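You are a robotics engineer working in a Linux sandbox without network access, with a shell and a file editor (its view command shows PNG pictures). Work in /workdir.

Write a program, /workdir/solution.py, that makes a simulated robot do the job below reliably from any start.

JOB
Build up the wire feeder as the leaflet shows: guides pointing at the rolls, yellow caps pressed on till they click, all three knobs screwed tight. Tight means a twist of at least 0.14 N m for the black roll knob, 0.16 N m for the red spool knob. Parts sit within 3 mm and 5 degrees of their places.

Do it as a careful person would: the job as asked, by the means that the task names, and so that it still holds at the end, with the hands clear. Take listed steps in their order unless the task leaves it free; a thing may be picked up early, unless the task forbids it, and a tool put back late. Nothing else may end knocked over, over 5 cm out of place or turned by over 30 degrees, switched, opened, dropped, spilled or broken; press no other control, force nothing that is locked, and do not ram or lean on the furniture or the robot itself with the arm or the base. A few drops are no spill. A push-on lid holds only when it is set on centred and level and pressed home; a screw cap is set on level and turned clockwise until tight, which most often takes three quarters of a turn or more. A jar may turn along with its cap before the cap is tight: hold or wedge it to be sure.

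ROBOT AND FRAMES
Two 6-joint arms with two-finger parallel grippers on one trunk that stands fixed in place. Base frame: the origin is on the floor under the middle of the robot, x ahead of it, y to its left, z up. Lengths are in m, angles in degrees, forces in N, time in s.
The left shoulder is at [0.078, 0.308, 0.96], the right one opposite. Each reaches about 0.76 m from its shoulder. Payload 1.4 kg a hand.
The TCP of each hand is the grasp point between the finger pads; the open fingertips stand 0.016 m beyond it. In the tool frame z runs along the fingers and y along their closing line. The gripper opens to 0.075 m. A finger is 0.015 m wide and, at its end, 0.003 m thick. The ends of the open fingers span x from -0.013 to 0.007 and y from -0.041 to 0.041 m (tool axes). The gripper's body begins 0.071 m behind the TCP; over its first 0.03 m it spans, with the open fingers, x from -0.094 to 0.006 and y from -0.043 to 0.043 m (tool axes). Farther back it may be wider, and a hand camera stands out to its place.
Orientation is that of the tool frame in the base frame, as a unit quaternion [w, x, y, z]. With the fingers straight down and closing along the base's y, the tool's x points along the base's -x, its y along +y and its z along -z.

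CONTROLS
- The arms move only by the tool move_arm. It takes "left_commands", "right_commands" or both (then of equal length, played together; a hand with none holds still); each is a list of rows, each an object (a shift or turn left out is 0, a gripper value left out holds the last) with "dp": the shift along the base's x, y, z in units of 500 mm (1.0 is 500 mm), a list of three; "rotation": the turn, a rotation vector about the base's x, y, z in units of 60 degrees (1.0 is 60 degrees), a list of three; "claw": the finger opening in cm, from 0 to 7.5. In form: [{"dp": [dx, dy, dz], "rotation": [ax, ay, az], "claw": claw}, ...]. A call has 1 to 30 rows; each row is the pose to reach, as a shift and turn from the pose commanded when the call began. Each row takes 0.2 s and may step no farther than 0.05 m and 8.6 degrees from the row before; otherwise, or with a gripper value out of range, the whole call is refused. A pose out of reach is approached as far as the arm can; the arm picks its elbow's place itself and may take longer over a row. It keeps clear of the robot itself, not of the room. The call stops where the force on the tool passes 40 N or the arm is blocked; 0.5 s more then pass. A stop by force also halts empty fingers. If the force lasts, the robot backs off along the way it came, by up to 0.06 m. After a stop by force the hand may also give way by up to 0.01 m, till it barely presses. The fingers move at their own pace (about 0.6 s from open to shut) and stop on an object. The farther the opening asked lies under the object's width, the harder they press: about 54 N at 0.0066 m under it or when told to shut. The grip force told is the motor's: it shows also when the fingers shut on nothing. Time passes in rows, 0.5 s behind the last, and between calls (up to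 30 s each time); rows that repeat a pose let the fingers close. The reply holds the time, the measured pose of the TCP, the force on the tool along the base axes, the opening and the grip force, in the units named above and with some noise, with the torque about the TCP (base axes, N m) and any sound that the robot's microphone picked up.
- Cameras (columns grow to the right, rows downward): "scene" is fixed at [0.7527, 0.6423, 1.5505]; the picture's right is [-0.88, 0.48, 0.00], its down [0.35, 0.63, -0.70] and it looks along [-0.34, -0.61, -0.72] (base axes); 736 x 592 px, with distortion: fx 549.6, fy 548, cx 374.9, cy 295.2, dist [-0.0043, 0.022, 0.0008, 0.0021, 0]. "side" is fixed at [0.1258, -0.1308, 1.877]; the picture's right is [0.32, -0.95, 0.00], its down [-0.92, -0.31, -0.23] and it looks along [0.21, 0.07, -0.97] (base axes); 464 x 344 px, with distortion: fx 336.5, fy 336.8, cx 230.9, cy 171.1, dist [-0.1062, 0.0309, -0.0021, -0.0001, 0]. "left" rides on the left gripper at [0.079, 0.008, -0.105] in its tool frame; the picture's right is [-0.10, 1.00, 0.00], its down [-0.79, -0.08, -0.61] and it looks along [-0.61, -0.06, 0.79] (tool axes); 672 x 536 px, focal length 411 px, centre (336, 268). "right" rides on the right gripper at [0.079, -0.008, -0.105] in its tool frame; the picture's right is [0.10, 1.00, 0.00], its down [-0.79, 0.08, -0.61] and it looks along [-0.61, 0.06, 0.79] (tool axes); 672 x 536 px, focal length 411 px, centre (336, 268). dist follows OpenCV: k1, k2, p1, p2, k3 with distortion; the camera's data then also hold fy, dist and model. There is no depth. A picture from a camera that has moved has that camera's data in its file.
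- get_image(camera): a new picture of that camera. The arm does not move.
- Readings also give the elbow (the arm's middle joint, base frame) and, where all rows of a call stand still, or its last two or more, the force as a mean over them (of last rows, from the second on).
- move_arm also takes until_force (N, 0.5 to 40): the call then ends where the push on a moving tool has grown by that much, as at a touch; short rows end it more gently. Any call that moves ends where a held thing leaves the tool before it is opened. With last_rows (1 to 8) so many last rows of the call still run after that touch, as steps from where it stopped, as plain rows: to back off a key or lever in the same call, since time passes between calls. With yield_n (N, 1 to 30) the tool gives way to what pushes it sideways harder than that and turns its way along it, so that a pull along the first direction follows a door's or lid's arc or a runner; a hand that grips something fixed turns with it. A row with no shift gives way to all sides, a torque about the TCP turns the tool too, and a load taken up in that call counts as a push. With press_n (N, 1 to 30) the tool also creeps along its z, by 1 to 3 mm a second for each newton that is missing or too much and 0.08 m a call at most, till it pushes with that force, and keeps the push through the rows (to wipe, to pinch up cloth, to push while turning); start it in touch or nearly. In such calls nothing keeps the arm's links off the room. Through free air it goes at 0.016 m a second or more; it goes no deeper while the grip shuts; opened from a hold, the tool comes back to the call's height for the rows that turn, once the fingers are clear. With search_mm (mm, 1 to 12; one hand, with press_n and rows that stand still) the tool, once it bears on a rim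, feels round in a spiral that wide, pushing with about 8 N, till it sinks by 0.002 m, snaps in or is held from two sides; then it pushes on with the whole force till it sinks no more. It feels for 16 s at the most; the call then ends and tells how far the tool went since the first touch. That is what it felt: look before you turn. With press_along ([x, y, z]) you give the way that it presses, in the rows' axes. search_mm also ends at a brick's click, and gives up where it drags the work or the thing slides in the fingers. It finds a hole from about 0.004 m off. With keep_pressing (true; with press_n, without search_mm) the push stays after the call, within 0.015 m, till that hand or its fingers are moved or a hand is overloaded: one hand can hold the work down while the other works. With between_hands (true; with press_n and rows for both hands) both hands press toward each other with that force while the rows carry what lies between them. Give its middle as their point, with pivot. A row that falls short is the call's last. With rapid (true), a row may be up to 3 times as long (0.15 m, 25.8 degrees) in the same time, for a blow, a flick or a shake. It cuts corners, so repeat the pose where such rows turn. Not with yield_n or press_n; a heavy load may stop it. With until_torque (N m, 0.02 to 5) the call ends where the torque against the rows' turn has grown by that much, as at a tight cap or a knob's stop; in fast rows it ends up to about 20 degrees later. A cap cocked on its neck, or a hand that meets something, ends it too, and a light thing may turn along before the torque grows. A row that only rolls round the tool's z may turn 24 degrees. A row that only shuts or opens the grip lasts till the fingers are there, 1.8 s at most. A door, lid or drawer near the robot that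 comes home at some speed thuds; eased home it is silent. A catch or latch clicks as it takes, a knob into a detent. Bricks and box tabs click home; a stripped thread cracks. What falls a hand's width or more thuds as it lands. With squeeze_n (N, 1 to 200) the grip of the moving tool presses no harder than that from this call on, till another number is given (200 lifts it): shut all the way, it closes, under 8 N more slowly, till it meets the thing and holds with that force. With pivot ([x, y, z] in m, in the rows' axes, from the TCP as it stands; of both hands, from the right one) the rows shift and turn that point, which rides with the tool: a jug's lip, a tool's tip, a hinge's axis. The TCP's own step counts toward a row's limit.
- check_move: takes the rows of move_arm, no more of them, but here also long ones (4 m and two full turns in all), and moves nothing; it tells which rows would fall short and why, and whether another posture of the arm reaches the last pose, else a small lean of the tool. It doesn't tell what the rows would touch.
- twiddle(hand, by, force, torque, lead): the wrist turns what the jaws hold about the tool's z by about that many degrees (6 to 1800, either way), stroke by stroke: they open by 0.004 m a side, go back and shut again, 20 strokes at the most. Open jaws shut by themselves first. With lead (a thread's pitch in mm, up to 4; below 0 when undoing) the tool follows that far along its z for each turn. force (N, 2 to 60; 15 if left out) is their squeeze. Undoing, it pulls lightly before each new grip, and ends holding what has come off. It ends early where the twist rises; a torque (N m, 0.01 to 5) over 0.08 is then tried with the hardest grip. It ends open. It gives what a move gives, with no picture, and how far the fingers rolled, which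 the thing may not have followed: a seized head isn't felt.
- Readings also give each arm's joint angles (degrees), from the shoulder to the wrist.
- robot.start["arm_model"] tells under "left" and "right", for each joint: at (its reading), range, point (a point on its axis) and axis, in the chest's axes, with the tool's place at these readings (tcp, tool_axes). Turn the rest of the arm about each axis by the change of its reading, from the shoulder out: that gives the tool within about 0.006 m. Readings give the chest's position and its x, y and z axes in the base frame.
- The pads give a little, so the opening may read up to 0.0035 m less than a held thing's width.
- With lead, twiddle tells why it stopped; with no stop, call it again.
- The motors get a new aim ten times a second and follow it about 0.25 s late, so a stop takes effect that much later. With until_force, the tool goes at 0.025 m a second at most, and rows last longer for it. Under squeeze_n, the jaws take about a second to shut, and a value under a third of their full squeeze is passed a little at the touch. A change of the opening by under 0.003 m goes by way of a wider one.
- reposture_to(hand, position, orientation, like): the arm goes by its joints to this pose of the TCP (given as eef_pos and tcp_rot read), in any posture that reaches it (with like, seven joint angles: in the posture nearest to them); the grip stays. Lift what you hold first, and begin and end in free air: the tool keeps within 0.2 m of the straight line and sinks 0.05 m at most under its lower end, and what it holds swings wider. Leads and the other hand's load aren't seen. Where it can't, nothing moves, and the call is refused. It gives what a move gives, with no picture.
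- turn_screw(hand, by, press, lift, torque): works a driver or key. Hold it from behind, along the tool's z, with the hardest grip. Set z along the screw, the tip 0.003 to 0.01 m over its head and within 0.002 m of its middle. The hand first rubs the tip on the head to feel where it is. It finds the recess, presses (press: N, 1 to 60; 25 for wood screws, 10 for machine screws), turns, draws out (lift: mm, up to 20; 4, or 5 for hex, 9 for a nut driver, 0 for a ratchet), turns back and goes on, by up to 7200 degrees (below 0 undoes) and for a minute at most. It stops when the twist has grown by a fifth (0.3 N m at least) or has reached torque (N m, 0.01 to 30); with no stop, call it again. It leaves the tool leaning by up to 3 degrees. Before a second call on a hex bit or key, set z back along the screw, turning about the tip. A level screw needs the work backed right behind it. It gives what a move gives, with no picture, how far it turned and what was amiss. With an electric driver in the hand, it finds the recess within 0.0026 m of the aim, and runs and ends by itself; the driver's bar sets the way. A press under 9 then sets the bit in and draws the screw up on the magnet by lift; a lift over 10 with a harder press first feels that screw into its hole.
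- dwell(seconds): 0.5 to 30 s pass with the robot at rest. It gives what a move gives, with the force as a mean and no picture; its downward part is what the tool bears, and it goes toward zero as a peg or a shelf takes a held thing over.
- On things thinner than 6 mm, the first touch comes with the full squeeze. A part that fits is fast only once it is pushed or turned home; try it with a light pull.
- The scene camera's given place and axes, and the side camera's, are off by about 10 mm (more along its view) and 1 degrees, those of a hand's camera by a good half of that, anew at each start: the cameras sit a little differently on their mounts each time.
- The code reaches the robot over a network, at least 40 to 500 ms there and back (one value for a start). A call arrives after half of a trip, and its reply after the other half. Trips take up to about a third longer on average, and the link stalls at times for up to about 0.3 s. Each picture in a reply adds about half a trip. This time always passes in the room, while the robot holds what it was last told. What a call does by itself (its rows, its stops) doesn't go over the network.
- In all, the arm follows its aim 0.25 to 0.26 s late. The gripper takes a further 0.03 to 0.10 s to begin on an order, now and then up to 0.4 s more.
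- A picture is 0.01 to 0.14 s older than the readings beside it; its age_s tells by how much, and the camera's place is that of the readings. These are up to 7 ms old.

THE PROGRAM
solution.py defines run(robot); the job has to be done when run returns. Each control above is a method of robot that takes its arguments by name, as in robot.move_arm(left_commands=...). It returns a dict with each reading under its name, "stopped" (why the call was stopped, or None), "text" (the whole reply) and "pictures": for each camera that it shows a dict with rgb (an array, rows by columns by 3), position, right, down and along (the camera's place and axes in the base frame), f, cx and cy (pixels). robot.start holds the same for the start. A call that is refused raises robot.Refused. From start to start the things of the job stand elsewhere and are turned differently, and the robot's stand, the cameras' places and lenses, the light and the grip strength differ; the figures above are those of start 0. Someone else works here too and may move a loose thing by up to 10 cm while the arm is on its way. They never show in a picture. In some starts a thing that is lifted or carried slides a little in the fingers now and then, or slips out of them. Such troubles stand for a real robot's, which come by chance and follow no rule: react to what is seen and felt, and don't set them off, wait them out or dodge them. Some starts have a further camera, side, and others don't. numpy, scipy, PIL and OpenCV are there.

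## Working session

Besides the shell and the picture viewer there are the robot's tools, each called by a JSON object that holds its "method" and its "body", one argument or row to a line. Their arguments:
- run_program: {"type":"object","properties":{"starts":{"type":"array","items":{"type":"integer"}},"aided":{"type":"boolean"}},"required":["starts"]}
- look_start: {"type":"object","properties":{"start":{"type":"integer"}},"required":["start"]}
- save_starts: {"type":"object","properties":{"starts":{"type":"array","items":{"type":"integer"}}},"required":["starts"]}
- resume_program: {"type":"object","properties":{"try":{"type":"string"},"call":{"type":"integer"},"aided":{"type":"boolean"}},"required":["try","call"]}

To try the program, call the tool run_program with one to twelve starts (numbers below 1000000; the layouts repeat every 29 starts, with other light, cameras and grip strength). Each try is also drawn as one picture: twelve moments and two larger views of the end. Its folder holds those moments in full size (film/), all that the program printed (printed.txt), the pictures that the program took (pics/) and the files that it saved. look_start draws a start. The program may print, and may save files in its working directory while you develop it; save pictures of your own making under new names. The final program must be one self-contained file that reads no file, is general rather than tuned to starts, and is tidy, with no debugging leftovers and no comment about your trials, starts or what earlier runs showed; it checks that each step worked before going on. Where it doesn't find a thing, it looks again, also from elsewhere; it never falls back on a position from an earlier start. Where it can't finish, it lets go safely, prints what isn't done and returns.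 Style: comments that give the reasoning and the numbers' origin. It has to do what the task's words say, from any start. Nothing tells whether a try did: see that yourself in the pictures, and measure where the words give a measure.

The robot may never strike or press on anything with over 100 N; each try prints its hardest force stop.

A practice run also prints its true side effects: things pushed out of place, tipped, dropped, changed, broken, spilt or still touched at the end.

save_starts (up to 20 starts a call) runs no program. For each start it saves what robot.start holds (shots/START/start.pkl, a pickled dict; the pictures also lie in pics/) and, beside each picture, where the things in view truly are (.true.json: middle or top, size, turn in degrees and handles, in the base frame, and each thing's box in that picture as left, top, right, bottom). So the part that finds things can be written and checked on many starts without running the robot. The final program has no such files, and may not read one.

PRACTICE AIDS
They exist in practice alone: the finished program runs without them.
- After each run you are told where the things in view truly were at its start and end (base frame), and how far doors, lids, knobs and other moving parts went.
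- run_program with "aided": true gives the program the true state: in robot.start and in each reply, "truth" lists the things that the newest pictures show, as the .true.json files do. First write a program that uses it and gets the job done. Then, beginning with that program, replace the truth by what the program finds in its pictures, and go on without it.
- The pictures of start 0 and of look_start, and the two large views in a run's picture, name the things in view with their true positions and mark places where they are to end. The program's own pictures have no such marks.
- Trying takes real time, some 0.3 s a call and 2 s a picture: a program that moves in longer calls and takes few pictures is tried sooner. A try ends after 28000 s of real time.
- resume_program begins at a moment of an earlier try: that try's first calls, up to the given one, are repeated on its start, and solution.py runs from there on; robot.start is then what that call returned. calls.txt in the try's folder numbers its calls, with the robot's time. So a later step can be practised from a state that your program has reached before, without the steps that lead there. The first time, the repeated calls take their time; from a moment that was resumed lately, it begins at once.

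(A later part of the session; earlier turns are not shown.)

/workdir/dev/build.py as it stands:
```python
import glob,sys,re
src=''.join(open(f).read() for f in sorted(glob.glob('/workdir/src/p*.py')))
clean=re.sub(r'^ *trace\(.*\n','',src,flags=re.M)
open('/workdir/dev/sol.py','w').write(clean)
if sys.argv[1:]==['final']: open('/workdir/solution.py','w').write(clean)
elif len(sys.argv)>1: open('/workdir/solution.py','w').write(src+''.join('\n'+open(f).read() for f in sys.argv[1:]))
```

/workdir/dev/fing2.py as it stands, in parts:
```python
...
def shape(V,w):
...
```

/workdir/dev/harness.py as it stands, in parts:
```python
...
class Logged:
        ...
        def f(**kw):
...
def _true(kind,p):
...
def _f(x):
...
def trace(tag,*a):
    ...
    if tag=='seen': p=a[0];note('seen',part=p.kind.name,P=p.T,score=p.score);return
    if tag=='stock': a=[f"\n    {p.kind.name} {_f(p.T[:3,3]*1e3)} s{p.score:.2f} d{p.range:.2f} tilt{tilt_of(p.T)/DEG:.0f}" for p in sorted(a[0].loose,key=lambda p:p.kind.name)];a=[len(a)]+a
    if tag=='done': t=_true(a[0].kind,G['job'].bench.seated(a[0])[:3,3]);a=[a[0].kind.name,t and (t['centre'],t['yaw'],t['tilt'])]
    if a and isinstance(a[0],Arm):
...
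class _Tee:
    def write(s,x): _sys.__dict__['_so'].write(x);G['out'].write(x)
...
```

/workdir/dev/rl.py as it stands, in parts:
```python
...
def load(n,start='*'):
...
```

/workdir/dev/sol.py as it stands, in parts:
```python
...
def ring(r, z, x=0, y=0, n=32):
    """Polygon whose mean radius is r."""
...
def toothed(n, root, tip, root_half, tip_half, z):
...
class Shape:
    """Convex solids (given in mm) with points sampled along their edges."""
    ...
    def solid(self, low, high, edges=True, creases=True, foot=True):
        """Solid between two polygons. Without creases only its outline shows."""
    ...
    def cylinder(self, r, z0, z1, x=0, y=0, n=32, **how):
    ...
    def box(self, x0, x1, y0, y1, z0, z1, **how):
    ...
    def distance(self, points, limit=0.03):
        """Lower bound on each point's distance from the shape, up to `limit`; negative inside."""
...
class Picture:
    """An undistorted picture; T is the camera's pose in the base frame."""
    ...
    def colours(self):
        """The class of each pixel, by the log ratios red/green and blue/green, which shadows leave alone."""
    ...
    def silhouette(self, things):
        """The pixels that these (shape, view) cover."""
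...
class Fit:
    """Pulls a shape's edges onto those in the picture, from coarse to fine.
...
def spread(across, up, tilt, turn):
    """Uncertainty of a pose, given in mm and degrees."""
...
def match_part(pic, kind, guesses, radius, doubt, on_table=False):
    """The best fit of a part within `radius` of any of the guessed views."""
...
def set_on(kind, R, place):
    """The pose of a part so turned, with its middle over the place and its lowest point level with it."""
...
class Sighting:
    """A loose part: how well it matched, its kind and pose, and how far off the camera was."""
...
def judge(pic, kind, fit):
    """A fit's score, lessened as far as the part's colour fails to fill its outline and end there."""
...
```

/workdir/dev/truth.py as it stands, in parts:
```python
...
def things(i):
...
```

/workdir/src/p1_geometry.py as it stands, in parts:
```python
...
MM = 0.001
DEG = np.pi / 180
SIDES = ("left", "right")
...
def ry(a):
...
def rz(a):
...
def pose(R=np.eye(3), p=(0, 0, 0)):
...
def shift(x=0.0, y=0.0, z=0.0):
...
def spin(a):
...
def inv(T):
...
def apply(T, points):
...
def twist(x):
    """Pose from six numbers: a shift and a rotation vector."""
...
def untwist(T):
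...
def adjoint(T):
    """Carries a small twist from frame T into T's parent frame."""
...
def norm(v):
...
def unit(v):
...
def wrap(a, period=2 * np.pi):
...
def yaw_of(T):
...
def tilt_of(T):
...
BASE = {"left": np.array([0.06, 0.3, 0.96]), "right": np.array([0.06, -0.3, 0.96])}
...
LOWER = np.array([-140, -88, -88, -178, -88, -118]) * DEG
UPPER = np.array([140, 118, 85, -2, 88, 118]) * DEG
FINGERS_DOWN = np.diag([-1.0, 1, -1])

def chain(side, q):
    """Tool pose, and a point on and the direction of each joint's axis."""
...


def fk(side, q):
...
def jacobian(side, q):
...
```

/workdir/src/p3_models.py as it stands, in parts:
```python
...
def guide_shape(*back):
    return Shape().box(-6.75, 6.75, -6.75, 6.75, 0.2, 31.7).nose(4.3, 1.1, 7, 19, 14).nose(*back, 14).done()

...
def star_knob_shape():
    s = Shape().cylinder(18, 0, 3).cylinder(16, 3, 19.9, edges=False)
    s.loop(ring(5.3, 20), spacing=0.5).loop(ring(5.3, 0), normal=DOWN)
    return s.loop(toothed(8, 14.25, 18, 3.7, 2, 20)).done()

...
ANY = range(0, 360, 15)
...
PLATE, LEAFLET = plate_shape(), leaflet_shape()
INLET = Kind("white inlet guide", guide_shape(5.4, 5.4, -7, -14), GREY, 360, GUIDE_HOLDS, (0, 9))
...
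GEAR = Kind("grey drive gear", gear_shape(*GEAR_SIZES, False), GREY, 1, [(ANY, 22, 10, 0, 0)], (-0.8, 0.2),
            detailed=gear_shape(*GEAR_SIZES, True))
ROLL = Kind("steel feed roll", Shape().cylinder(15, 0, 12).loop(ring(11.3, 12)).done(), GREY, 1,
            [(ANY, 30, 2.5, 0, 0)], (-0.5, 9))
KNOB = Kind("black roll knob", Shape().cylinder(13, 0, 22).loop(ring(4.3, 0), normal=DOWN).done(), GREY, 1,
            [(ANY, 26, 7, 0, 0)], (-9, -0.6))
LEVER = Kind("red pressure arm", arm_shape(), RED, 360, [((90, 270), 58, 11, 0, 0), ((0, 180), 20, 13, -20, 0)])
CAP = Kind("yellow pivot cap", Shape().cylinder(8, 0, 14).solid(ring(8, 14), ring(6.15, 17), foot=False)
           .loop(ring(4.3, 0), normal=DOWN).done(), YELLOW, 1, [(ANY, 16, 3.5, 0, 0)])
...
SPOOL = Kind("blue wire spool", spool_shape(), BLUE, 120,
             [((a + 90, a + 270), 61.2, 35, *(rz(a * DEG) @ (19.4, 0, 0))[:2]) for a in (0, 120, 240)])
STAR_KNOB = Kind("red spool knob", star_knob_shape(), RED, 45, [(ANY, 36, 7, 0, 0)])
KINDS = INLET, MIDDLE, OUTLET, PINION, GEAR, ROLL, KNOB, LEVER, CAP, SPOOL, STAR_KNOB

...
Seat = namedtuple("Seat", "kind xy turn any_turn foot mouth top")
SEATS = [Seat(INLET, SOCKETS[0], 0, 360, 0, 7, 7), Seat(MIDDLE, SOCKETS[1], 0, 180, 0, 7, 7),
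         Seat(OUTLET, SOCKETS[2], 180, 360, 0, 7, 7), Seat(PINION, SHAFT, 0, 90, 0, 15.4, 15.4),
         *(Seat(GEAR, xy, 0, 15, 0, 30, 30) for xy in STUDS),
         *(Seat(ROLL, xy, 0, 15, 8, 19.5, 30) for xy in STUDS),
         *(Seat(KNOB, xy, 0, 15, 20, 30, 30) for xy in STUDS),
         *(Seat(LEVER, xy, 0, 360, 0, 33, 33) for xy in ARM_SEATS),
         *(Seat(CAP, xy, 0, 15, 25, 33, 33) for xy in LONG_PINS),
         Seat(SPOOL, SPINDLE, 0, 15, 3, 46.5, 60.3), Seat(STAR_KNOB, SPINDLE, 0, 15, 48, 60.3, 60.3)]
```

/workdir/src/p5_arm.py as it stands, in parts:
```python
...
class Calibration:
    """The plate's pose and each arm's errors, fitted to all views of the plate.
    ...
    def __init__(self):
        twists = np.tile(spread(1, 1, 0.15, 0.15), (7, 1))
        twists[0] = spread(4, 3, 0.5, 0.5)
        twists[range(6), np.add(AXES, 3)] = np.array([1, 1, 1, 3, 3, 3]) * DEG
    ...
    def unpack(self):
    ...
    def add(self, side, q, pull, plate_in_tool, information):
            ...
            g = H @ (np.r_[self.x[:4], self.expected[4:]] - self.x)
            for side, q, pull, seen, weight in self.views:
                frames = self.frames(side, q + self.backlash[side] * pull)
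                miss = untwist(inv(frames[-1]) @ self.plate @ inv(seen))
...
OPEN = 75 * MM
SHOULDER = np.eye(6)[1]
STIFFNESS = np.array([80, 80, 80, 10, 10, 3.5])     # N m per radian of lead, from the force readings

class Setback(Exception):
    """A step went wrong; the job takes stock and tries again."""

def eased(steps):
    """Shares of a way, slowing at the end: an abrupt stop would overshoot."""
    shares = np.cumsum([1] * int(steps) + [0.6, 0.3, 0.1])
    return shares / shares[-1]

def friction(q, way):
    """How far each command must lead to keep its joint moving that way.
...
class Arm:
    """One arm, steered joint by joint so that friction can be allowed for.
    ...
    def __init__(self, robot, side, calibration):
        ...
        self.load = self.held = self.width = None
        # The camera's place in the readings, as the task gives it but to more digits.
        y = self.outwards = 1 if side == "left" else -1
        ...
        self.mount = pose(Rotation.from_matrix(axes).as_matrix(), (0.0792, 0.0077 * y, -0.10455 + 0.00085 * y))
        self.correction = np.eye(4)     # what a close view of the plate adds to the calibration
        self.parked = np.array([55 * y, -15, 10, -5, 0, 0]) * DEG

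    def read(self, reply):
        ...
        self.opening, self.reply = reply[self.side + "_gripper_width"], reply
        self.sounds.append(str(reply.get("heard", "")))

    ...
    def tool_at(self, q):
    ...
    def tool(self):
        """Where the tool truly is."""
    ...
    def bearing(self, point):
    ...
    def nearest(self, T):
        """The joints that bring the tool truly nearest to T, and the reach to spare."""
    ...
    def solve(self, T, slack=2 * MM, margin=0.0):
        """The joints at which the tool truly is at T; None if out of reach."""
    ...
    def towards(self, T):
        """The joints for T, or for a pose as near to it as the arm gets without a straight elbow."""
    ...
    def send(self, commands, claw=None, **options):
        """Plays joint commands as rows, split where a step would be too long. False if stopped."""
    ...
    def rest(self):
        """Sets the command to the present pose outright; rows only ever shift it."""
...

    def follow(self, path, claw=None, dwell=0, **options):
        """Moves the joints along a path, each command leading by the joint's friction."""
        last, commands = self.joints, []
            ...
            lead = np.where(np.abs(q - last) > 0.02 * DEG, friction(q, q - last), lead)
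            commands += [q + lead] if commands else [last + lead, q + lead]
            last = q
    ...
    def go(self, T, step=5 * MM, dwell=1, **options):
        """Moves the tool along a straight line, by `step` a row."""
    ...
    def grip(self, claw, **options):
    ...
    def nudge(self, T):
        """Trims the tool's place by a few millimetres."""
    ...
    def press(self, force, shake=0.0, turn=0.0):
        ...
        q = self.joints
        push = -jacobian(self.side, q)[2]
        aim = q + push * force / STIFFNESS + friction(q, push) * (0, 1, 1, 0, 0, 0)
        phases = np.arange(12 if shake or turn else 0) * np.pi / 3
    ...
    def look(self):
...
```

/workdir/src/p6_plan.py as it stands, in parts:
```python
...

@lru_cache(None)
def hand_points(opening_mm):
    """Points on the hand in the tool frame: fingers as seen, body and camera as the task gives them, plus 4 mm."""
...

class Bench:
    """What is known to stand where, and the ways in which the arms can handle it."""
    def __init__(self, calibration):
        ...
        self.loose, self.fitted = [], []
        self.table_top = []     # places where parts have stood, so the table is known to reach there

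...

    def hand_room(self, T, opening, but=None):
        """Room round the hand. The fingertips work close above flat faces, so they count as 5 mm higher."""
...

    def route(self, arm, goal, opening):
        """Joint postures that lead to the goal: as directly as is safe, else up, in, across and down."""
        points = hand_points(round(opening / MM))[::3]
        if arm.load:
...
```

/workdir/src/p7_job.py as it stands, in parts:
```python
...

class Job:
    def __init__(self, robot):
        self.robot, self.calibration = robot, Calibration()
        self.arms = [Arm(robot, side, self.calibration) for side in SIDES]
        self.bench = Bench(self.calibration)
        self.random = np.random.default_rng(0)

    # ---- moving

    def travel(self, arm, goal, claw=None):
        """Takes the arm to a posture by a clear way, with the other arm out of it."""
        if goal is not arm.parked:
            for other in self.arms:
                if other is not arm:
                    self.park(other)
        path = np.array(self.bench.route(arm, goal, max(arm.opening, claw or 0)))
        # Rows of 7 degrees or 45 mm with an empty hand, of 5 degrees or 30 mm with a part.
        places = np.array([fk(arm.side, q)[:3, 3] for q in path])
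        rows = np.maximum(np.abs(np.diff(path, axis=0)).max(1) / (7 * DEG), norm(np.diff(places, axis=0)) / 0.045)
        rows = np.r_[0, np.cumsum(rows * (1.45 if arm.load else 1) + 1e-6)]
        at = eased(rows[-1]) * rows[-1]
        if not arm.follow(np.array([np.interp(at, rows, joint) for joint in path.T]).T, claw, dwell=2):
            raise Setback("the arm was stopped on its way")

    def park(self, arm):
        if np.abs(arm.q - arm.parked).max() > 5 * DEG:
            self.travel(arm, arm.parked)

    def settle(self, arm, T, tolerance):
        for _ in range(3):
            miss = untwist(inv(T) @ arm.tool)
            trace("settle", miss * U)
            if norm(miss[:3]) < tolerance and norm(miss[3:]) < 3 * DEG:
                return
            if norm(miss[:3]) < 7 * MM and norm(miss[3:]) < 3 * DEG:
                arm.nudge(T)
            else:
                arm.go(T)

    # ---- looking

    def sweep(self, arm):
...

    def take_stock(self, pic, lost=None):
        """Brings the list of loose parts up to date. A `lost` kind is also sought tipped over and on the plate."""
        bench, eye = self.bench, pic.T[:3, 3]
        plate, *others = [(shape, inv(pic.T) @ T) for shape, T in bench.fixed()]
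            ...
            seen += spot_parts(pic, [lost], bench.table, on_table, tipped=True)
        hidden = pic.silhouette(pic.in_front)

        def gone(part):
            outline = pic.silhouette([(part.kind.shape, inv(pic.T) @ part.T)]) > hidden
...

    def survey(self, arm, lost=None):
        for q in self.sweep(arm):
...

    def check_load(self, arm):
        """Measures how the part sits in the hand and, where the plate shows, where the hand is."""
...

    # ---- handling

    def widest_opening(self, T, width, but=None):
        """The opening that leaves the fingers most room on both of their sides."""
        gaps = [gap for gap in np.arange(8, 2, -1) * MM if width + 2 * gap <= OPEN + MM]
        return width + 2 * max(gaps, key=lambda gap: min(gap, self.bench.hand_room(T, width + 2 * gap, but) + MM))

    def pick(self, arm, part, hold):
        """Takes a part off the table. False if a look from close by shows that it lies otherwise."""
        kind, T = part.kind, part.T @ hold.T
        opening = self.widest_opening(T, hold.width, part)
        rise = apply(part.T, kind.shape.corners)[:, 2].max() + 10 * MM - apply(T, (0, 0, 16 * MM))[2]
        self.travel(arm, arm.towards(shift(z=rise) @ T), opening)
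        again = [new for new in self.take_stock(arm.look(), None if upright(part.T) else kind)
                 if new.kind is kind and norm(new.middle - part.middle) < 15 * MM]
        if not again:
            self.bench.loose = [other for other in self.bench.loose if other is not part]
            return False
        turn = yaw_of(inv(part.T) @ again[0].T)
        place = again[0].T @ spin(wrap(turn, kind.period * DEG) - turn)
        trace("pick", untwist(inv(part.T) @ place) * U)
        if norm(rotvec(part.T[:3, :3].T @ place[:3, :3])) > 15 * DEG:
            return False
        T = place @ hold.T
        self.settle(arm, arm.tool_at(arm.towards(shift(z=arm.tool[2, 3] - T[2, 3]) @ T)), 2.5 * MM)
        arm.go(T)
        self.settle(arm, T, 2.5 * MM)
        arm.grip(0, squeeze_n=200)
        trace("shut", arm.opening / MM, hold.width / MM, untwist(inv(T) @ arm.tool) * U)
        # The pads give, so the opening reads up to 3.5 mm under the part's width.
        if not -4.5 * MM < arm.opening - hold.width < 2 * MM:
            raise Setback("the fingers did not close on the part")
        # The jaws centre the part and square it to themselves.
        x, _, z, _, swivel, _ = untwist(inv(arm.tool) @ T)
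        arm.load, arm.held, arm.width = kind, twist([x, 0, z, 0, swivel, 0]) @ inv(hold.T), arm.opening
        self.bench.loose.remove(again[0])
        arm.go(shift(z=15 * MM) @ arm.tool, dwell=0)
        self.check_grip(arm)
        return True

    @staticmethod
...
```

View /workdir/v/a.png

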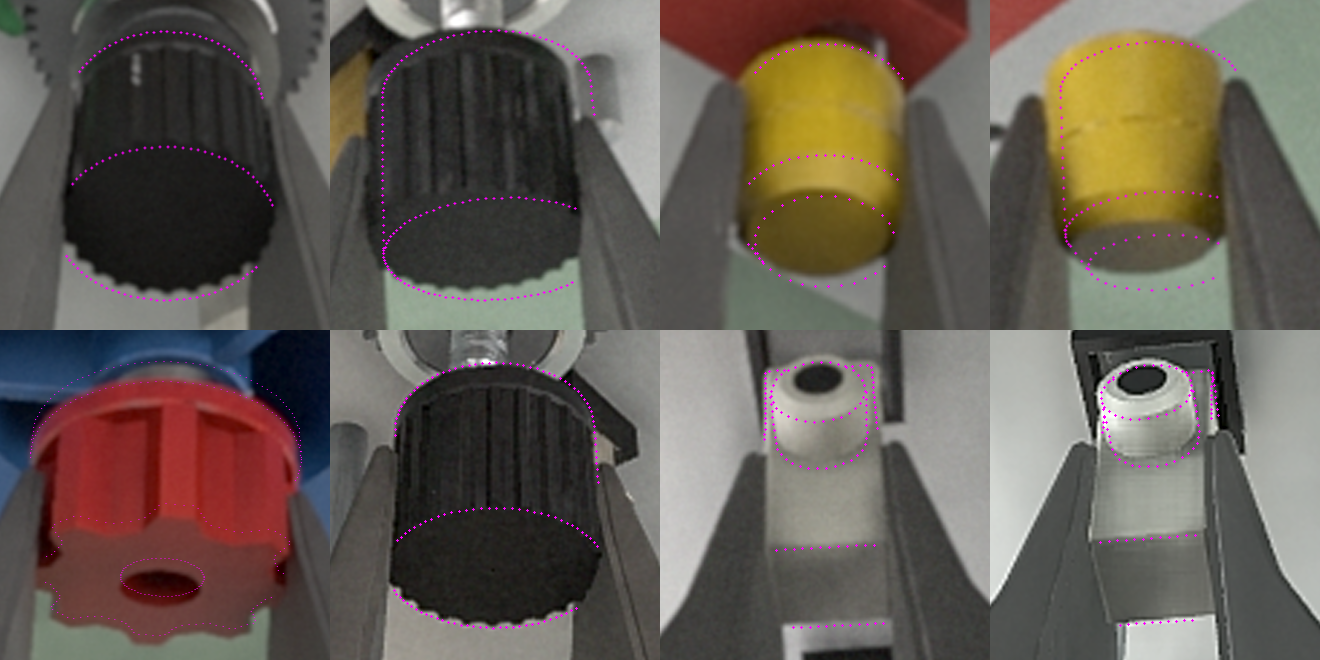

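```bash
cd /workdir; cp -r src dev/src_v1; cat > dev/ed.py <<'E'
def sub(f,*pairs):
    p='/workdir/src/'+f if not f.startswith('/') else f;s=open(p).read()
    for a,b in zip(pairs[::2],pairs[1::2]):
        assert s.count(a)==1,(s.count(a),a);s=s.replace(a,b)
    open(p,'w').write(s)
def between(f,a,b,new):
    p='/workdir/src/'+f;s=open(p).read();i=s.index(a);j=s.index(b,i) if b else len(s);open(p,'w').write(s[:i]+new+s[j:])
E
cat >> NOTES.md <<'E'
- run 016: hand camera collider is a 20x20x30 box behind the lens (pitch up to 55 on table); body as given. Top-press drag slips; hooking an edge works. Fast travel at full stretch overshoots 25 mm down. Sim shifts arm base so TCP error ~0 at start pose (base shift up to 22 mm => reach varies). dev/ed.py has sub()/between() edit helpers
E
cd dev; cat > t.py <<'E'
from ed import *
sub('p3_models.py','box(-6.75, 6.75, -6.75, 6.75, 0.2, 31.7)','box(-6.8, 6.8, -6.8, 6.8, 0.1, 31.8)',
 'Shape().cylinder(13, 0, 22)','Shape().cylinder(12.7, 0, 21.5)',
 'Shape().cylinder(8, 0, 14).solid(ring(8, 14), ring(6.15, 17), foot=False)','Shape().cylinder(7.9, 0, 13.8).solid(ring(7.9, 13.8), ring(6.1, 16.5), foot=False)',
 'cylinder(18, 0, 3).cylinder(16, 3, 19.9, edges=False)','cylinder(17.8, 0, 3).cylinder(16, 3, 19.7, edges=False)',
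 'ring(5.3, 20)','ring(5.3, 19.8)','toothed(8, 14.25, 18, 3.7, 2, 20)','toothed(8, 14.1, 17.8, 3.7, 2, 19.8)','[(ANY, 36, 7, 0, 0)]','[(ANY, 35, 7, 0, 0)]',
 'RED, 360, [((90, 270), 58, 11, 0, 0), ((0, 180), 20, 13, -20, 0)])','RED, 360,\n             [((90, 270), 58, 11, 0, 0), ((0, 180), 20, 13, -20, 0), ((0, 180), 20, 13, 20, 0)])',
 'Seat(GEAR, xy, 0, 15, 0, 30, 30)','Seat(GEAR, xy, 0, 15, 0, 31, 31)','8, 19.5, 30)','8, 19.5, 31)','Seat(KNOB, xy, 0, 15, 20, 30, 30)','Seat(KNOB, xy, 0, 15, 20, 31, 31)',
 '0, 360, 0, 33, 33)','0, 360, 0, 34, 34)','25, 33, 33)','25.5, 34, 34)','0, 15.4, 15.4)','0, 16, 16)','3, 46.5, 60.3), Seat','3, 47, 60.3), Seat',
 'KINDS = INLET','KNOBS = KNOB, STAR_KNOB\nKINDS = INLET')
sub('p5_arm.py','twists[0] = spread(4, 3, 0.5, 0.5)','twists[0] = spread(15, 5, 0.5, 0.5)',
'''            for side, q, pull, seen, weight in self.views:
''','''            for side in SIDES:
                # The task puts the fingertips within some millimetres of where they are read.
                frames = self.frames(side, np.zeros(6))
                J = np.zeros((3, len(self.x)))
                J[:, self.of[side]][:, :42] = np.hstack([adjoint(inv(frames[-1]) @ frame)[:3] for frame in frames])
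                H += J.T @ J / (3 * MM) ** 2
                g += J.T @ (inv(frames[-1]) @ fk(side, np.zeros(6)))[:3, 3] / (3 * MM) ** 2
            for side, q, pull, seen, weight in self.views:
''','[80, 80, 80, 10, 10, 3.5]) ','[80, 80, 80, 10, 10, 10])  ',
'''def eased(steps):
    """Shares of a way, slowing at the end: an abrupt stop would overshoot."""
    shares = np.cumsum([1] * int(steps) + [0.6, 0.3, 0.1])
''','''def eased(steps, slowing=(0.6, 0.3, 0.1)):
    """Shares of a way, slowing at the end: an abrupt stop would overshoot."""
    shares = np.cumsum([1] * int(steps + 1 - sum(slowing)) + list(slowing))
''',
'''def eased(''','''def camera_mount(side):
    """The pose of a hand's camera in the tool frame, as the task gives it but to more digits."""
    y = 1 if side == "left" else -1
    axes = np.array([(-0.0974 * y, 0.9952, 0), (-0.7871, -0.077 * y, -0.612), (-0.609, -0.0596 * y, 0.7909)]).T
    return pose(Rotation.from_matrix(axes).as_matrix(), (0.0792, 0.0077 * y, -0.10455 + 0.00085 * y))


def eased(''',
'''    def follow(self, path, claw=None, dwell=0, **options):
        """Moves the joints along a path, each command leading by the joint's friction."""''',
'''    def pushing(self, q, force):
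        """The leads with which the tool pushes straight down with that force."""
        return -jacobian(self.side, q)[2] * force / STIFFNESS

    def follow(self, path, claw=None, dwell=0, force=0, **options):
        """Moves the joints along a path, each command leading by the joint's friction."""''',
'commands += [q + lead] if commands else [last + lead, q + lead]','commands += [at + lead + self.pushing(q, force) for at in ([q] if commands else [last, q])]',
'''        push = -jacobian(self.side, q)[2]
        aim = q + push * force / STIFFNESS + friction''','''        push = self.pushing(q, force)
        aim = q + push + friction''')
between('p5_arm.py',"        # The camera's place in the readings","        self.correction = ",'''        self.mount, self.outwards = camera_mount(side), np.sign(BASE[side][1])
''')
sub('p5_arm.py','[55 * y,','[55 * self.outwards,')

between('p6_plan.py','@lru_cache(None)\ndef hand_points','class Bench','''FINGERTIP = np.array([5, 0, 16.4]) * MM       # the corner that is lowest when the hand leans back


@lru_cache(None)
def hand_points(side, opening_mm):
    """Points on the hand in the tool frame: the fingers as seen, the body and the camera with 3 to 4 mm to spare."""
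    def grid(*ranges):
        return np.array(list(itertools.product(*(np.linspace(*numbers) for numbers in ranges))))

    z = np.r_[16.4:-30:-3, -30:-71:-8]
    back, thick = (np.interp(-z, (-16.4, 11.4, 43, 71), sizes) for sizes in ((-9, -30, -58, -82), (3, 7.6, 20.6, 30)))
    outline = ((0, 0), (0, 0.5), (0, 1), (0.25, 0.8), (0.5, 0.6), (0.75, 0.4), (1, 0.2), (0.5, 0))
    fingers = [np.c_[6.5 + a * (back - 6.5), sign * (opening_mm / 2 + b * thick), z] for a, b in outline for sign in (-1, 1)]
    body, motor = grid((-98, 10, 6), (-47, 47, 6), (-105, -67, 2)), grid((-128, 0, 5), (-50, 50, 5), (-205, -140, 2))
    camera = apply(camera_mount(side), grid((-13, 13, 4), (-13, 13, 4), (-33, 3, 4)) * MM)
    return np.vstack([np.vstack(fingers + [body, motor]) * MM, camera])


class Hold:
    """A grip on a part: the hand leant back by `pitch`, its lowest corner at `floor`, the part's axis 7 mm up the pads."""

    def __init__(self, heading, pitch, width, floor, x=0, y=0):
        z = floor + 7.4 * np.cos(pitch * DEG) + 6.4 * abs(np.sin(pitch * DEG))
        self.T = pose(leaning(heading * DEG, pitch), np.array([x, y, z]) * MM) @ shift(z=-9 * MM)
        self.heading, self.pitch, self.width = heading * DEG, pitch, width * MM


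@lru_cache(None)
def holds(kind):
    # The finer steps are where the camera nears the table and each degree adds 3 mm of reach.
    return [Hold(heading, pitch, *sizes) for pitch in (*range(-180, 180, 5), 48, 52, 54, 57)
            for headings, *sizes in kind.holds for heading in headings]


def upright(T):
    return tilt_of(T) < 15 * DEG


# A part goes HOME to its seat, ASIDE onto the table for another hold or hand, or is drawn NEARER.
# goal is its pose after the move. When it is drawn, hold is the pose of the tool that hooks it.
HOME, ASIDE, NEARER = range(3)
Move = namedtuple("Move", "cost way arm part hold goal")


''')
sub('p1_geometry.py','''def chain(side, q):''','''def leaning(heading, pitch):
    """The tool's orientation with the fingers swung out from straight down by `pitch` degrees."""
    return rz(heading) @ ry(-pitch * DEG) @ FINGERS_DOWN


def chain(side, q):''')
sub('p6_plan.py','''        self.table_top = []  ''','''        self.random = np.random.default_rng(0)
        self.table_top = []  ''','points = hand_points(round(opening / MM))[::3]','points = hand_points(arm.side, round(opening / MM))[::3]')
between('p6_plan.py','    def hand_room','    def route','''    def hand_room(self, arm, T, opening, but=None):
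        """Room round the hand. The fingertips work close above flat faces, so they count as 5 mm higher."""
        points = hand_points(arm.side, round(opening / MM))
        return self.room(apply(T, points) + np.outer(points[:, 2] > 0, (0, 0, 5 * MM)), but)

    def part_room(self, part, T):
        return self.room(apply(T, part.kind.shape.points[::4]), part, table=False)

    def effort(self, arm, T, width, but=None):
        """How awkward a pose is for an arm: stretched, twisted or cramped. Infinite if it can't be had."""
        q, spare = arm.nearest(T)
        if spare < 3 * MM or (q < LOWER + 2 * DEG).any() or (q > UPPER - 2 * DEG).any():
            return np.inf
        room = min(self.hand_room(arm, T, min(OPEN, width + gap), but) for gap in (0, 10 * MM))
        if room < 1.5 * MM:
            return np.inf
        return 3 * np.exp(-spare / 0.015) + 3 * np.exp(-room / (3 * MM)) + 0.25 * q[5] ** 2 + q[4] ** 2

    def ways_to_take(self, arm, part):
        """(effort, hold) for every way in which the arm can take the part: from above, closing level."""
        ways = [(self.effort(arm, part.T @ hold.T, hold.width, part), hold) for hold in holds(part.kind)
                if part.T[2] @ hold.T[:, 2] < -0.4 and abs(part.T[2] @ hold.T[:, 1]) < 0.2
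                and (hold.pitch >= 0 or not upright(part.T))]
        return [way for way in ways if way[0] < np.inf]

    def ways_home(self, arms, seat):
        """For every arm and hold that can fit the part, the move with the easiest heading."""
        # The hand must get there from above, and with a knob it must be able to turn on clockwise.
        also = [shift(z=(seat.top - seat.foot + 8) * MM)]
        also += [shift(z=(seat.mouth - seat.foot) * MM) @ spin(-30 * DEG)] * (seat.kind in KNOBS)
        known, moves = {}, {}
        for arm, hold in itertools.product(arms, (hold for hold in holds(seat.kind) if 0 <= hold.pitch <= 50)):
            for turn in range(0, 360, seat.any_turn):
                goal = self.seated(seat) @ spin(turn * DEG)
                key = arm, *np.round((goal @ hold.T).ravel(), 4)
                if key not in known:
                    known[key] = self.effort(arm, goal @ hold.T, hold.width)
                    if known[key] < np.inf:
                        known[key] = max(known[key], *(self.effort(arm, goal @ T @ hold.T, hold.width) for T in also))
                # The more the hand leans, the worse its camera judges the part's place.
                cost = known[key] + (hold.pitch / 26) ** 2
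                if cost < (moves[arm, hold].cost if (arm, hold) in moves else np.inf):
                    moves[arm, hold] = Move(cost, HOME, arm, None, hold, goal)
        return moves

    def plan(self, arms, kind, ways_home, whim):
        """The best next move for a part of this kind. `whim` blurs the costs, so that what failed is varied."""
        parts = [part for part in self.loose if part.kind is kind]
        takes = [Move(effort + whim * self.random.random(), ASIDE, arm, part, hold, None)
                 for part in parts for arm in arms for effort, hold in self.ways_to_take(arm, part)]
        moves = [home._replace(cost=take.cost + home.cost, part=take.part)
                 for take in takes if (home := ways_home.get((take.arm, take.hold)))]
        # Handling a part twice is reckoned as costly as fitting it with the hand leant by 40 degrees.
        worth = min((move.cost for move in moves), default=np.inf) - min(home.cost for home in ways_home.values())
        takes = [take._replace(cost=take.cost + 2.4) for take in takes if take.cost + 2.6 < worth]
        moves += self.ways_aside(sorted(takes, key=lambda take: take.cost)[:40], ways_home)
        if not moves:
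            moves = [move for part in parts for arm in arms for move in self.ways_nearer(arm, part, whim)]
        return min(moves, key=lambda move: move.cost, default=None)

    def ways_aside(self, takes, ways_home):
        """A sample of the ways to set a part down: as upright as can be, and handy for an arm that can fit it."""
        outline = cv2.convexHull(np.float32(np.vstack([apply(self.plate, PLATE.corners), *self.table_top])[:, :2]))
        moves = []
        for n in range(4000 if takes else 0):
            take = takes[n % len(takes)]
            arm, part, hold = take.arm, take.part, take.hold
            spot = np.r_[self.random.uniform(outline.min((0, 1)), outline.max((0, 1))), self.table]
            if cv2.pointPolygonTest(outline, spot[:2].tolist(), False) < 0:
                continue
            # The backs of the fingers limit the lean one way, the camera the other.
            R = leaning(arm.bearing(spot) + self.random.normal(0, 55 * DEG), np.clip(hold.pitch, -35, 65))
            R = R @ ry(-self.random.choice((0, 5, 10, 15, 20)) * DEG) if hold.pitch > 50 and not upright(part.T) else R
            goal = set_on(part.kind, R @ hold.T[:3, :3].T, spot)
            room = self.part_room(part, goal)
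            cost = self.effort(arm, goal @ hold.T, hold.width, part) if room > 0.012 else np.inf
            if cost < np.inf:
                cost += norm(spot - part.middle) + tilt_of(goal) / (20 * DEG) + (0.03 - room) / 0.03
                moves.append(take._replace(cost=take.cost + cost + self.cost_from(part, goal, ways_home), goal=goal))
        return moves

    def cost_from(self, part, place, ways_home):
        """The cost of fitting a part from a place; where no hold allows that, a guess that guides it nearer."""
        def guess(home):
            skew = wrap(yaw_of(place) + home.hold.heading - home.arm.bearing(place[:3, 3]))
            reach = 0.485 + 0.004 * home.hold.pitch * np.cos(skew)      # at table height, from the kinematics
            return home.cost + 0.5 * skew ** 2 + max(0, norm((place[:3, 3] - BASE[home.arm.side])[:2]) - reach) / 0.02

        likely = sorted(ways_home.values(), key=guess)[:3]
        return min(guess(likely[0]) + 5, *(home.cost + self.effort(home.arm, place @ home.hold.T, home.hold.width, part)
                                           for home in likely))

    def ways_nearer(self, arm, part, whim):
        """Ways to rake in a part that no hold reaches.

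        Rolled so that its camera clears the table, the hand can lean much farther. Its shut
        fingertips hook behind the part's top or, failing that, into the hollow in its middle.
        """
        corners = apply(part.T, part.kind.shape.corners) - part.middle
        top = corners[corners[:, 2] > corners[:, 2].max() - 4 * MM]
        for turn in (0, -20, 20):
            heading = arm.bearing(part.middle) + turn * DEG
            out = rz(heading)[:, 0]
            free = list(itertools.takewhile(lambda way: self.part_room(part, shift(*-way * out) @ part.T) > 6 * MM,
                                            np.arange(20, 81, 10) * MM))
            hooks = [(0, (top @ out).max() + 7 * MM)] + [(2, hollow * MM) for hollow in HOLLOWS.get(part.kind, ())]
            for (cost, beyond), pitch, roll in itertools.product(hooks, range(25, 74, 3), (0, -45, 45, -65, 65, -90, 90)):
                R = leaning(heading, pitch) @ rz(roll * DEG)
                T = pose(R, part.middle + beyond * out + (0, 0, top[:, 2].max() - 4 * MM) - R @ FINGERTIP)
                cost += self.effort(arm, T, 0, part) + pitch / 10 + whim * self.random.random()
                for way in free[::-1] if cost < np.inf else ():
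                    if all(self.effort(arm, shift(*-s * out) @ T, 0, part) < np.inf for s in free if s <= way):
                        yield Move(cost - way / 0.02, NEARER, arm, part, T, shift(*-way * out) @ part.T)
                        break

''')
sub('p3_models.py','KNOBS = KNOB, STAR_KNOB\n','KNOBS = KNOB, STAR_KNOB\nHOLLOWS = {SPOOL: (-15,), STAR_KNOB: (4,), GEAR: (3,), ROLL: (0,)}      # where a fingertip dips in, beyond the axis\n')

between('p7_job.py','class Job','    # ---- looking','''class Job:
    def __init__(self, robot):
        self.robot, self.calibration = robot, Calibration()
        self.arms = [Arm(robot, side, self.calibration) for side in SIDES]
        self.workers = []       # the arms that could be calibrated
        self.bench = Bench(self.calibration)
        self.random = self.bench.random

    # ---- moving

    def travel(self, arm, goal, claw=None):
        """Takes the arm to a posture by a clear way, with the other arm out of it."""
        if goal is not arm.parked:
            for other in self.arms:
                if other is not arm:
                    self.park(other)
        path = np.array(self.bench.route(arm, goal, max(arm.opening, claw or 0)))
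        # Rows of 7 degrees or 45 mm with an empty hand, of 5 degrees or 30 mm with a part.
        places = np.array([fk(arm.side, q)[:3, 3] for q in path])
        rows = np.maximum(np.abs(np.diff(path, axis=0)).max(1) / (7 * DEG), norm(np.diff(places, axis=0)) / 0.045)
        rows = np.r_[0, np.cumsum(rows * (1.45 if arm.load else 1) + 1e-6)]
        # Near the table brake for longer: the stretched arm would swing 20 mm past its goal.
        low = places[-1, 2] < self.bench.table + 0.13
        at = (eased(rows[-1], 0.72 ** np.arange(1, 10)) if low else eased(rows[-1])) * rows[-1]
        if not arm.follow(np.array([np.interp(at, rows, joint) for joint in path.T]).T, claw, dwell=1 if low else 2):
            raise Setback("the arm was stopped on its way")
        if arm.load:
            self.check_grip(arm)

    def park(self, arm):
        if np.abs(arm.q - arm.parked).max() > 5 * DEG:
            self.travel(arm, arm.parked, OPEN)

    def settle(self, arm, T, tolerance):
        for _ in range(3):
            miss = untwist(inv(T) @ arm.tool)
            trace("settle", miss * U)
            if norm(miss[:3]) < tolerance and norm(miss[3:]) < 3 * DEG:
                return
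            if norm(miss[:3]) < 7 * MM and norm(miss[3:]) < 3 * DEG:
                arm.nudge(T)
            else:
                arm.go(T)

''')
between('p7_job.py','    def survey','    def check_load','''    def survey(self, arm):
        for q in self.sweep(arm):
            self.travel(arm, q, OPEN)
            yield arm, arm.look()

    def views_of(self, target, count):
        """Pictures of a place, from close by and steeply above as far as can be, each from another side."""
        views = [(arm, q, (T @ arm.mount)[:3, 3]) for arm in self.workers for q, T in arm.viewpoints(target, (0.22, 0.3, 0.4))
                 if self.bench.hand_room(arm, T, OPEN) > 0.029]
        used = []
        for _ in range(count if views else 0):
            arm, q, eye = min(views, key=lambda view: (
                norm(view[2] - target) + norm((view[2] - target)[:2]) / 2 + 0.05 * self.random.random()
                + 0.05 * norm(view[1] - view[0].q) + sum(max(0, 0.15 - norm(view[2] - eye)) for eye in used)))
            used.append(eye)
            self.travel(arm, q, OPEN)
            yield arm, arm.look()

    def on_seat(self, arm, pic, seat):
        """The part that this picture shows on its seat or stuck above it, if any."""
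        kind = seat.kind
        self.align(arm, pic)
        home = inv(pic.T) @ self.bench.seated(seat)
        fit = max((Fit(pic, kind.shape, home @ shift(z=z * MM) @ spin(turn * DEG), spread(0.4, 2, 0.7, 5))
                   for z in np.arange(0, seat.mouth - seat.foot + 2, 2.5)
                   for turn in range(0, kind.period, min(seat.any_turn, 180))), key=lambda fit: fit.score)
        inside = pic.silhouette([(kind.shape, fit.view)]) > pic.silhouette(pic.in_front[:1])
        score = fit.score * min(1, (pic.colours[inside] == kind.colour).sum() / (0.6 * inside.sum() + 1))
        trace("on seat", score, fit.count, untwist(inv(home) @ fit.view) * U)
        return Sighting(score, kind, pic.T @ fit.view, norm(fit.view[:3, 3])) if score > 0.5 else None

    def is_placed(self, part, seat):
        """Whether a part sits as the job asks, with some margin. A knob need only stand on its thread."""
        miss = untwist(inv(self.bench.seated(seat)) @ part.T)
        turned = seat.any_turn >= 180 and abs(wrap(miss[5], seat.any_turn * DEG)) > 10 * DEG
        return seat.kind in KNOBS or (miss[2] < 2.5 * MM and not turned)

    def search(self, seat, last_seen):
        """Looks for a part that has gone astray. True if it turns out to be in its place."""
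        bench, kind = self.bench, seat.kind
        needed = sum(other.kind is kind for other in SEATS[len(bench.fitted):])
        for arm, pic in self.views_of(apply(bench.seated(seat), kind.middle), 2):
            part = self.on_seat(arm, pic, seat)
            if part and self.is_placed(part, seat):
                return True
            self.take_stock(pic, kind)
            if part:
                bench.loose = [other for other in bench.loose if norm(other.middle - part.middle) > 0.02] + [part]
        views = itertools.chain(self.views_of(last_seen, 2), *map(self.survey, self.workers))
        while sum(part.kind is kind for part in bench.loose) < needed and (view := next(views, None)):
            self.take_stock(view[1], kind)
        return False

''')
between('p7_job.py','    # ---- handling',None,'''    # ---- handling

    def widest_opening(self, arm, T, width, but=None):
        """The opening that leaves the fingers most room on both of their sides."""
        gaps = [gap for gap in np.arange(8, 2, -1) * MM if width + 2 * gap <= OPEN + MM]
        return width + 2 * max(gaps, key=lambda gap: min(gap, self.bench.hand_room(arm, T, width + 2 * gap, but) + MM))

    def look_closely(self, arm, part):
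        """The part as seen from the hand just above it; None if it is gone or lies otherwise."""
        kind = part.kind
        astray = not upright(part.T) or part.T[2, 3] > self.bench.table + 0.02
        for new in self.take_stock(arm.look(), kind if astray else None, part):
            if new.kind is kind and norm(new.middle - part.middle) < 15 * MM:
                turn = yaw_of(inv(part.T) @ new.T)
                new.T = new.T @ spin(wrap(turn, kind.period * DEG) - turn)
                trace("close", new.score, untwist(inv(part.T) @ new.T) * U)
                return new if norm(untwist(inv(part.T) @ new.T)[3:]) < 15 * DEG else None
        self.bench.loose = [other for other in self.bench.loose if other is not part]
        return None

    def pick(self, arm, part, hold):
        """Takes a part up. False if a look from close by calls for another plan."""
        kind, T = part.kind, part.T @ hold.T
        rise = apply(part.T, kind.shape.corners)[:, 2].max() + 12 * MM - apply(T, FINGERTIP)[2]
        self.travel(arm, arm.towards(shift(z=rise) @ T), self.widest_opening(arm, T, hold.width, part))
        part = self.look_closely(arm, part)
        if part is None:
            return False
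        T = part.T @ hold.T
        if arm.solve(T, 0) is None or self.bench.hand_room(arm, T, arm.opening, part) < 0:
            return False
        self.settle(arm, arm.tool_at(arm.towards(shift(z=arm.tool[2, 3] - T[2, 3]) @ T)), 2.5 * MM)
        arm.go(T)
        self.settle(arm, T, 2.5 * MM)
        arm.grip(0, squeeze_n=200)
        trace("shut", arm.opening / MM, hold.width / MM, untwist(inv(T) @ arm.tool) * U)
        self.bench.loose.remove(part)
        self.check_width(arm, hold)
        # The jaws centre the part and square it to themselves.
        x, _, z, _, swivel, _ = untwist(inv(arm.tool) @ T)
        arm.load, arm.held, arm.width = kind, twist([x, 0, z, 0, swivel, 0]) @ inv(hold.T), arm.opening
        self.lift(arm)
        return True

    def lift(self, arm):
        """Draws the held part straight up off the table, or off any pin that it may be on."""
        def caught(rise):
            return PLATE.distance(apply(inv(self.bench.plate) @ shift(z=rise) @ arm.part, foot)).min() < 8 * MM

        foot = np.array([(0, 0, 0)] + [(x, 0, 0) for x in (-0.02, 0.02) if arm.load is LEVER])
        T = shift(z=next(rise for rise in itertools.count(15 * MM, 5 * MM) if not caught(rise))) @ arm.tool
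        for _ in range(2):
            arm.go(T)
            self.check_grip(arm)
            if arm.tool[2, 3] > T[2, 3] - 9 * MM:
                return
        raise Setback("the part does not come up")

    @staticmethod
    def check_width(arm, hold):
        # The pads give, so the opening reads up to 3.5 mm under the part's width.
        if not -5.5 * MM < arm.opening - hold.width < 2.5 * MM:
            raise Setback("the fingers did not close on the part")

    @staticmethod
    def check_grip(arm):
        if arm.opening < arm.width - 5 * MM:
            raise Setback("the part has left the fingers")

    def let_go(self, arm):
        """Opens the fingers and draws them up clear of the part."""
        rise = arm.load.height if arm.load else 0.025
        arm.send([arm.joints])
        arm.grip(self.widest_opening(arm, arm.tool, min(arm.opening + MM, 65 * MM)))
        arm.load = None
        arm.go(shift(z=rise + 5 * MM) @ arm.tool, dwell=2)

    def set_down(self, arm, goal):
        self.travel(arm, arm.towards(shift(z=15 * MM) @ goal @ inv(arm.held)))
        arm.go(shift(z=-4 * MM) @ goal @ inv(arm.held), 3 * MM)
        kind = arm.load
        self.let_go(arm)
        self.bench.loose.append(Sighting(0.5, kind, goal, 1.0))
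        self.look_closely(arm, self.bench.loose[-1])

    def rake(self, move):
        """Hooks the shut fingertips over an edge of the part and draws it nearer."""
        arm, way = move.arm, (move.goal - move.part.T)[:3, 3]
        self.travel(arm, arm.towards(shift(z=25 * MM) @ move.hold), 0)
        part = self.look_closely(arm, move.part)
        if part is None:
            return
        T = shift(*(part.middle - move.part.middle)) @ move.hold
        self.settle(arm, arm.tool_at(arm.towards(shift(z=14 * MM) @ T)), 2.5 * MM)
        arm.go(T, 4 * MM)
        trace("hooked", (arm.tool - T)[:3, 3] / MM)
        # The first 15 mm take up the slack and the arm's give. 4 N keep the fingertips from riding over the edge.
        pull = way + 15 * MM * unit(way)
        arm.follow([arm.towards(shift(*pull * share) @ T) for share in eased(norm(pull) / (6 * MM))], force=4)
        trace("raked", (arm.tool - T)[:3, 3] / MM, pull / MM)
        arm.send([arm.joints])
        arm.go(shift(*(-10 * MM * unit(way))[:2], T[2, 3] + 30 * MM - arm.tool[2, 3]) @ arm.tool)
        self.bench.loose.remove(part)
        self.take_stock(arm.look())

    # ---- fitting

    def line_up(self, arm, seat, goal):
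        """Brings the part over its seat and pecks till it drops into the mouth."""
        def peck(aim, stray=(0, 0)):
            heading = yaw_of(arm.part if seat.any_turn < 90 else goal)
            arm.peck(pose(rz(heading), aim + (*stray, 0)))
            self.check_grip(arm)
            trace("peck", arm, shift(*aim) @ spin(heading), np.array(stray) / MM)

        def depth(aim):
            miss = aim - arm.part[:3, 3]
            return miss[2] if norm(miss[:2]) < 4.5 * MM else 0

        mouth = goal[:3, 3] + (0, 0, (seat.mouth - seat.foot) * MM)
        for attempt in range(3):
            self.hover(arm, seat, goal)
            peck(mouth)
            if depth(mouth) > 3.5 * MM:
                return
            # The camera judges distance worst. With the part resting on the rim beside the mouth,
            # its height is known, and that fixes its place along the line of sight.
            sight = unit((arm.part - arm.tool @ arm.mount)[:3, 3])
            ahead = unit(sight[:2])
            aside = np.array([-ahead[1], ahead[0]])
            for _ in range(3):
                peck(mouth, 3.2 * MM * aside)
                if (arm.part[:2, 3] - mouth[:2]) @ aside > 2.3 * MM:
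                    break
            self.check_load(arm)
            rim = arm.part[2, 3] - mouth[2]
            aim = mouth + np.r_[sight[:2] * rim * sight[2] / (sight[2] ** 2 + 0.1), rim]
            trace("rim", rim / MM, (aim - mouth) / MM)
            for n in range(7):
                # The chamfers catch from about 1 mm off. After each miss the aim strays a little more.
                peck(aim, self.random.normal(0, n * (0.2 + 0.1 * attempt) * MM, 2) @ (ahead, 0.6 * aside))
                if 0.8 * MM < depth(aim) < 2.3 * MM:
                    arm.press(3, 1.3 * DEG)
                    trace("shake", arm, shift(*aim) @ spin(yaw_of(arm.part)))
                if depth(aim) > 2.3 * MM:
                    return
        raise Setback("the part does not find its seat")

    def hover(self, arm, seat, goal):
        """Holds the part upright just over the mouth, as checked by the hand's camera."""
        over = shift(z=(seat.top - seat.foot + 10) * MM) @ goal
        if norm((arm.part - over)[:2, 3]) > 15 * MM:
            self.travel(arm, arm.towards(over @ inv(arm.held)))
        else:
            arm.go(over @ inv(arm.held), dwell=2)
        for _ in range(3):
            self.check_grip(arm)
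            self.check_load(arm)
            miss = untwist(inv(over) @ arm.part)
            trace("over", arm, over)
            if norm(miss[:2]) < 3.5 * MM and norm(miss[3:5]) < 1.3 * DEG:
                break
            if arm.solve(goal @ inv(arm.held), -3 * MM) is None:
                raise Setback("the part has shifted too far in the fingers")
            arm.go(over @ inv(arm.held), dwell=2)
        if seat.top > seat.mouth:
            arm.go(shift(z=(seat.mouth - seat.foot + 5) * MM) @ goal @ inv(arm.held), 3 * MM)

    def slide_home(self, arm, seat, goal):
        """Lowers a part that is in its mouth, and works it down where it sticks."""
        for n in range(8):
            if n % 2:
                arm.press(3, (1.2 + 0.15 * n) * DEG, (2 + 0.5 * n) * DEG)
            else:
                heading = yaw_of(arm.part if seat.any_turn < 90 else goal)
                arm.go(pose(rz(heading), goal[:3, 3] - (0, 0, 2 * MM)) @ inv(arm.held), 3 * MM, until_force=14)
            self.check_grip(arm)
            if n == 3:
                self.check_load(arm)
            trace("slide", arm, goal)
            if arm.part[2, 3] - goal[2, 3] < (1.5 + 0.5 * min(n, 3)) * MM:
                return
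        raise Setback("the part sticks on its way down")

    def press_cap(self, arm, goal):
        for force in (8, 13, 18, 22):
            arm.press(force)
            trace("cap", arm, goal, force)
            if any("snap" in sound or "click" in sound for sound in arm.sounds):
                return
        raise Setback("the cap does not click")

    def start_thread(self, arm, goal):
        """Gives a knob its first part of a turn, so that it stays on when let go."""
        arm.press(5)
        trace("pressed", arm, goal)
        axis, T = shift(*arm.part[:3, 3]), arm.tool
        path = (arm.solve(axis @ spin(-a * DEG) @ inv(axis) @ T) for a in range(5, 61, 5))
        clear = itertools.takewhile(lambda q: q is not None and self.bench.hand_room(arm, arm.tool_at(q), arm.opening + 0.01) > 0, path)
        arm.follow([arm.joints, *clear], force=2)
        trace("first turn", arm, goal)

    def turning_plan(self, seat):
        """The arm and the run of holds, in clockwise order, that turn a knob farthest in one stroke."""
        bench, best = self.bench, (-np.inf, None, None)
        for arm, pitch in itertools.product(self.workers, range(10, 56, 5)):
            # A grip 10 mm above the seat suits the knob all the way down its 8 to 9 mm of thread.
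            place = shift(*bench.seated(seat)[:3, 3])
            circle = [Hold(arm.bearing(place[:3, 3]) / DEG + turn, pitch, seat.kind.holds[0][1], 10) for turn in range(98, -99, -7)]
            for fine, run in itertools.groupby(circle, lambda hold: (
                    arm.solve(place @ hold.T, 7 * MM, 5 * DEG) is not None
                    and bench.hand_room(arm, place @ hold.T, hold.width + TURNING_GAP) > 4 * MM)):
                run = list(run)
                if fine and len(run) > 3:
                    best = max(best, (len(run) - pitch / 4, arm, run), key=lambda plan: plan[0])
        if best[1] is None:
            raise Setback("no arm can turn the knob")
        return best[1:]

    def screw_down(self, seat):
        """Turns a knob clockwise, stroke by stroke, till it is tight."""
        arm, run = self.turning_plan(seat)
        trace("turning", arm.side, len(run), run[0].pitch)
        place, opening = shift(*self.bench.seated(seat)[:3, 3]), run[0].width + TURNING_GAP
        knob = Sighting(1, seat.kind, self.bench.seated(seat, seat.mouth), 0)
        self.bench.loose.append(knob)
        try:
            self.travel(arm, arm.towards(shift(z=33 * MM) @ place @ run[0].T), opening)
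        finally:
            self.bench.loose.remove(knob)
        self.align(arm, arm.look())
        self.settle(arm, arm.tool_at(arm.towards(shift(z=30 * MM) @ place @ run[0].T)), 3 * MM)
        arm.go(place @ run[0].T)
        path, turned = [arm.towards(place @ hold.T) for hold in run], 0.0
        while turned < 1.6 * THREAD_TURNS:
            self.settle(arm, place @ run[0].T, 3.5 * MM)
            # With 20 N the pads slip at about 0.3 N m, so that they spare the thread at its end.
            arm.grip(0, squeeze_n=20)
            self.check_width(arm, run[0])
            start = yaw_of(arm.tool)
            free = arm.follow(path[1:], force=2 if turned < 0.5 else 0, until_torque=0.25)
            stroke = (start - yaw_of(arm.tool) + 1) % (2 * np.pi) - 1
            turned += max(stroke, 15 * DEG) / (2 * np.pi)
            trace("turned", seat, turned, free, arm.torque, arm.opening / MM, apply(inv(place) @ arm.tool, (0, 0, 9 * MM)) / MM)
            self.check_width(arm, run[0])
            if (not free or turned > THREAD_TURNS - 0.4) and self.tighten(arm, place):
                return self.let_go(arm)
            arm.grip(opening)
            arm.follow(path[:max(1, round(stroke / (7 * DEG)))][::-1] + path[:1], dwell=1)
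        raise Setback("the knob does not get tight")

    def tighten(self, arm, place):
        """Twists on with the full grip. True if the knob stands up to it."""
        arm.grip(0, squeeze_n=200)
        T = arm.tool
        for lead in np.arange(3, 11) * DEG:
            arm.follow([arm.towards(place @ spin(-lead) @ inv(place) @ T)], dwell=1)
            gave = wrap(yaw_of(T) - yaw_of(arm.tool))
            trace("tighten", lead / DEG, gave / DEG, arm.torque)
            if gave > lead - DEG or gave > 5 * DEG:
                return False
            if arm.torque > TIGHT:
                return True
        return False

    def carry_out(self, move, seat):
        """Makes one move. True if the part is then seen in its place."""
        arm = move.arm
        trace("move", seat.kind.name, arm.side, move.cost, "HAN"[move.way], getattr(move.hold, "pitch", ""), getattr(move.hold, "width", 0) / MM, move.part.middle / MM, move.goal[:3, 3] / MM)
        if move.way == NEARER:
            self.rake(move)
            return False
        if not self.pick(arm, move.part, move.hold):
            return False
        if move.way == ASIDE:
            self.set_down(arm, move.goal)
            return False
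        arm.sounds.clear()
        self.line_up(arm, seat, move.goal)
        if seat.kind in KNOBS:
            self.start_thread(arm, move.goal)
        elif seat.kind is CAP:
            self.press_cap(arm, move.goal)
        else:
            self.slide_home(arm, seat, move.goal)
        self.let_go(arm)
        part = self.on_seat(arm, arm.look(), seat)
        return bool(part and self.is_placed(part, seat)) or self.search(seat, move.goal[:3, 3])

    def back_off(self, arm, ways_home):
        """After a setback: puts what the hand still holds back on the table, and else just lets go."""
        if arm.load:
            with contextlib.suppress(Setback):
                self.check_grip(arm)
                self.lift(arm)
                hold = min(holds(arm.load), key=lambda hold: norm((hold.T @ arm.held - np.eye(4)).ravel()))
                take = Move(0, ASIDE, arm, Sighting(1, arm.load, arm.part, 0), hold, None)
                for move in sorted(self.bench.ways_aside([take], ways_home), key=lambda move: move.cost)[:1]:
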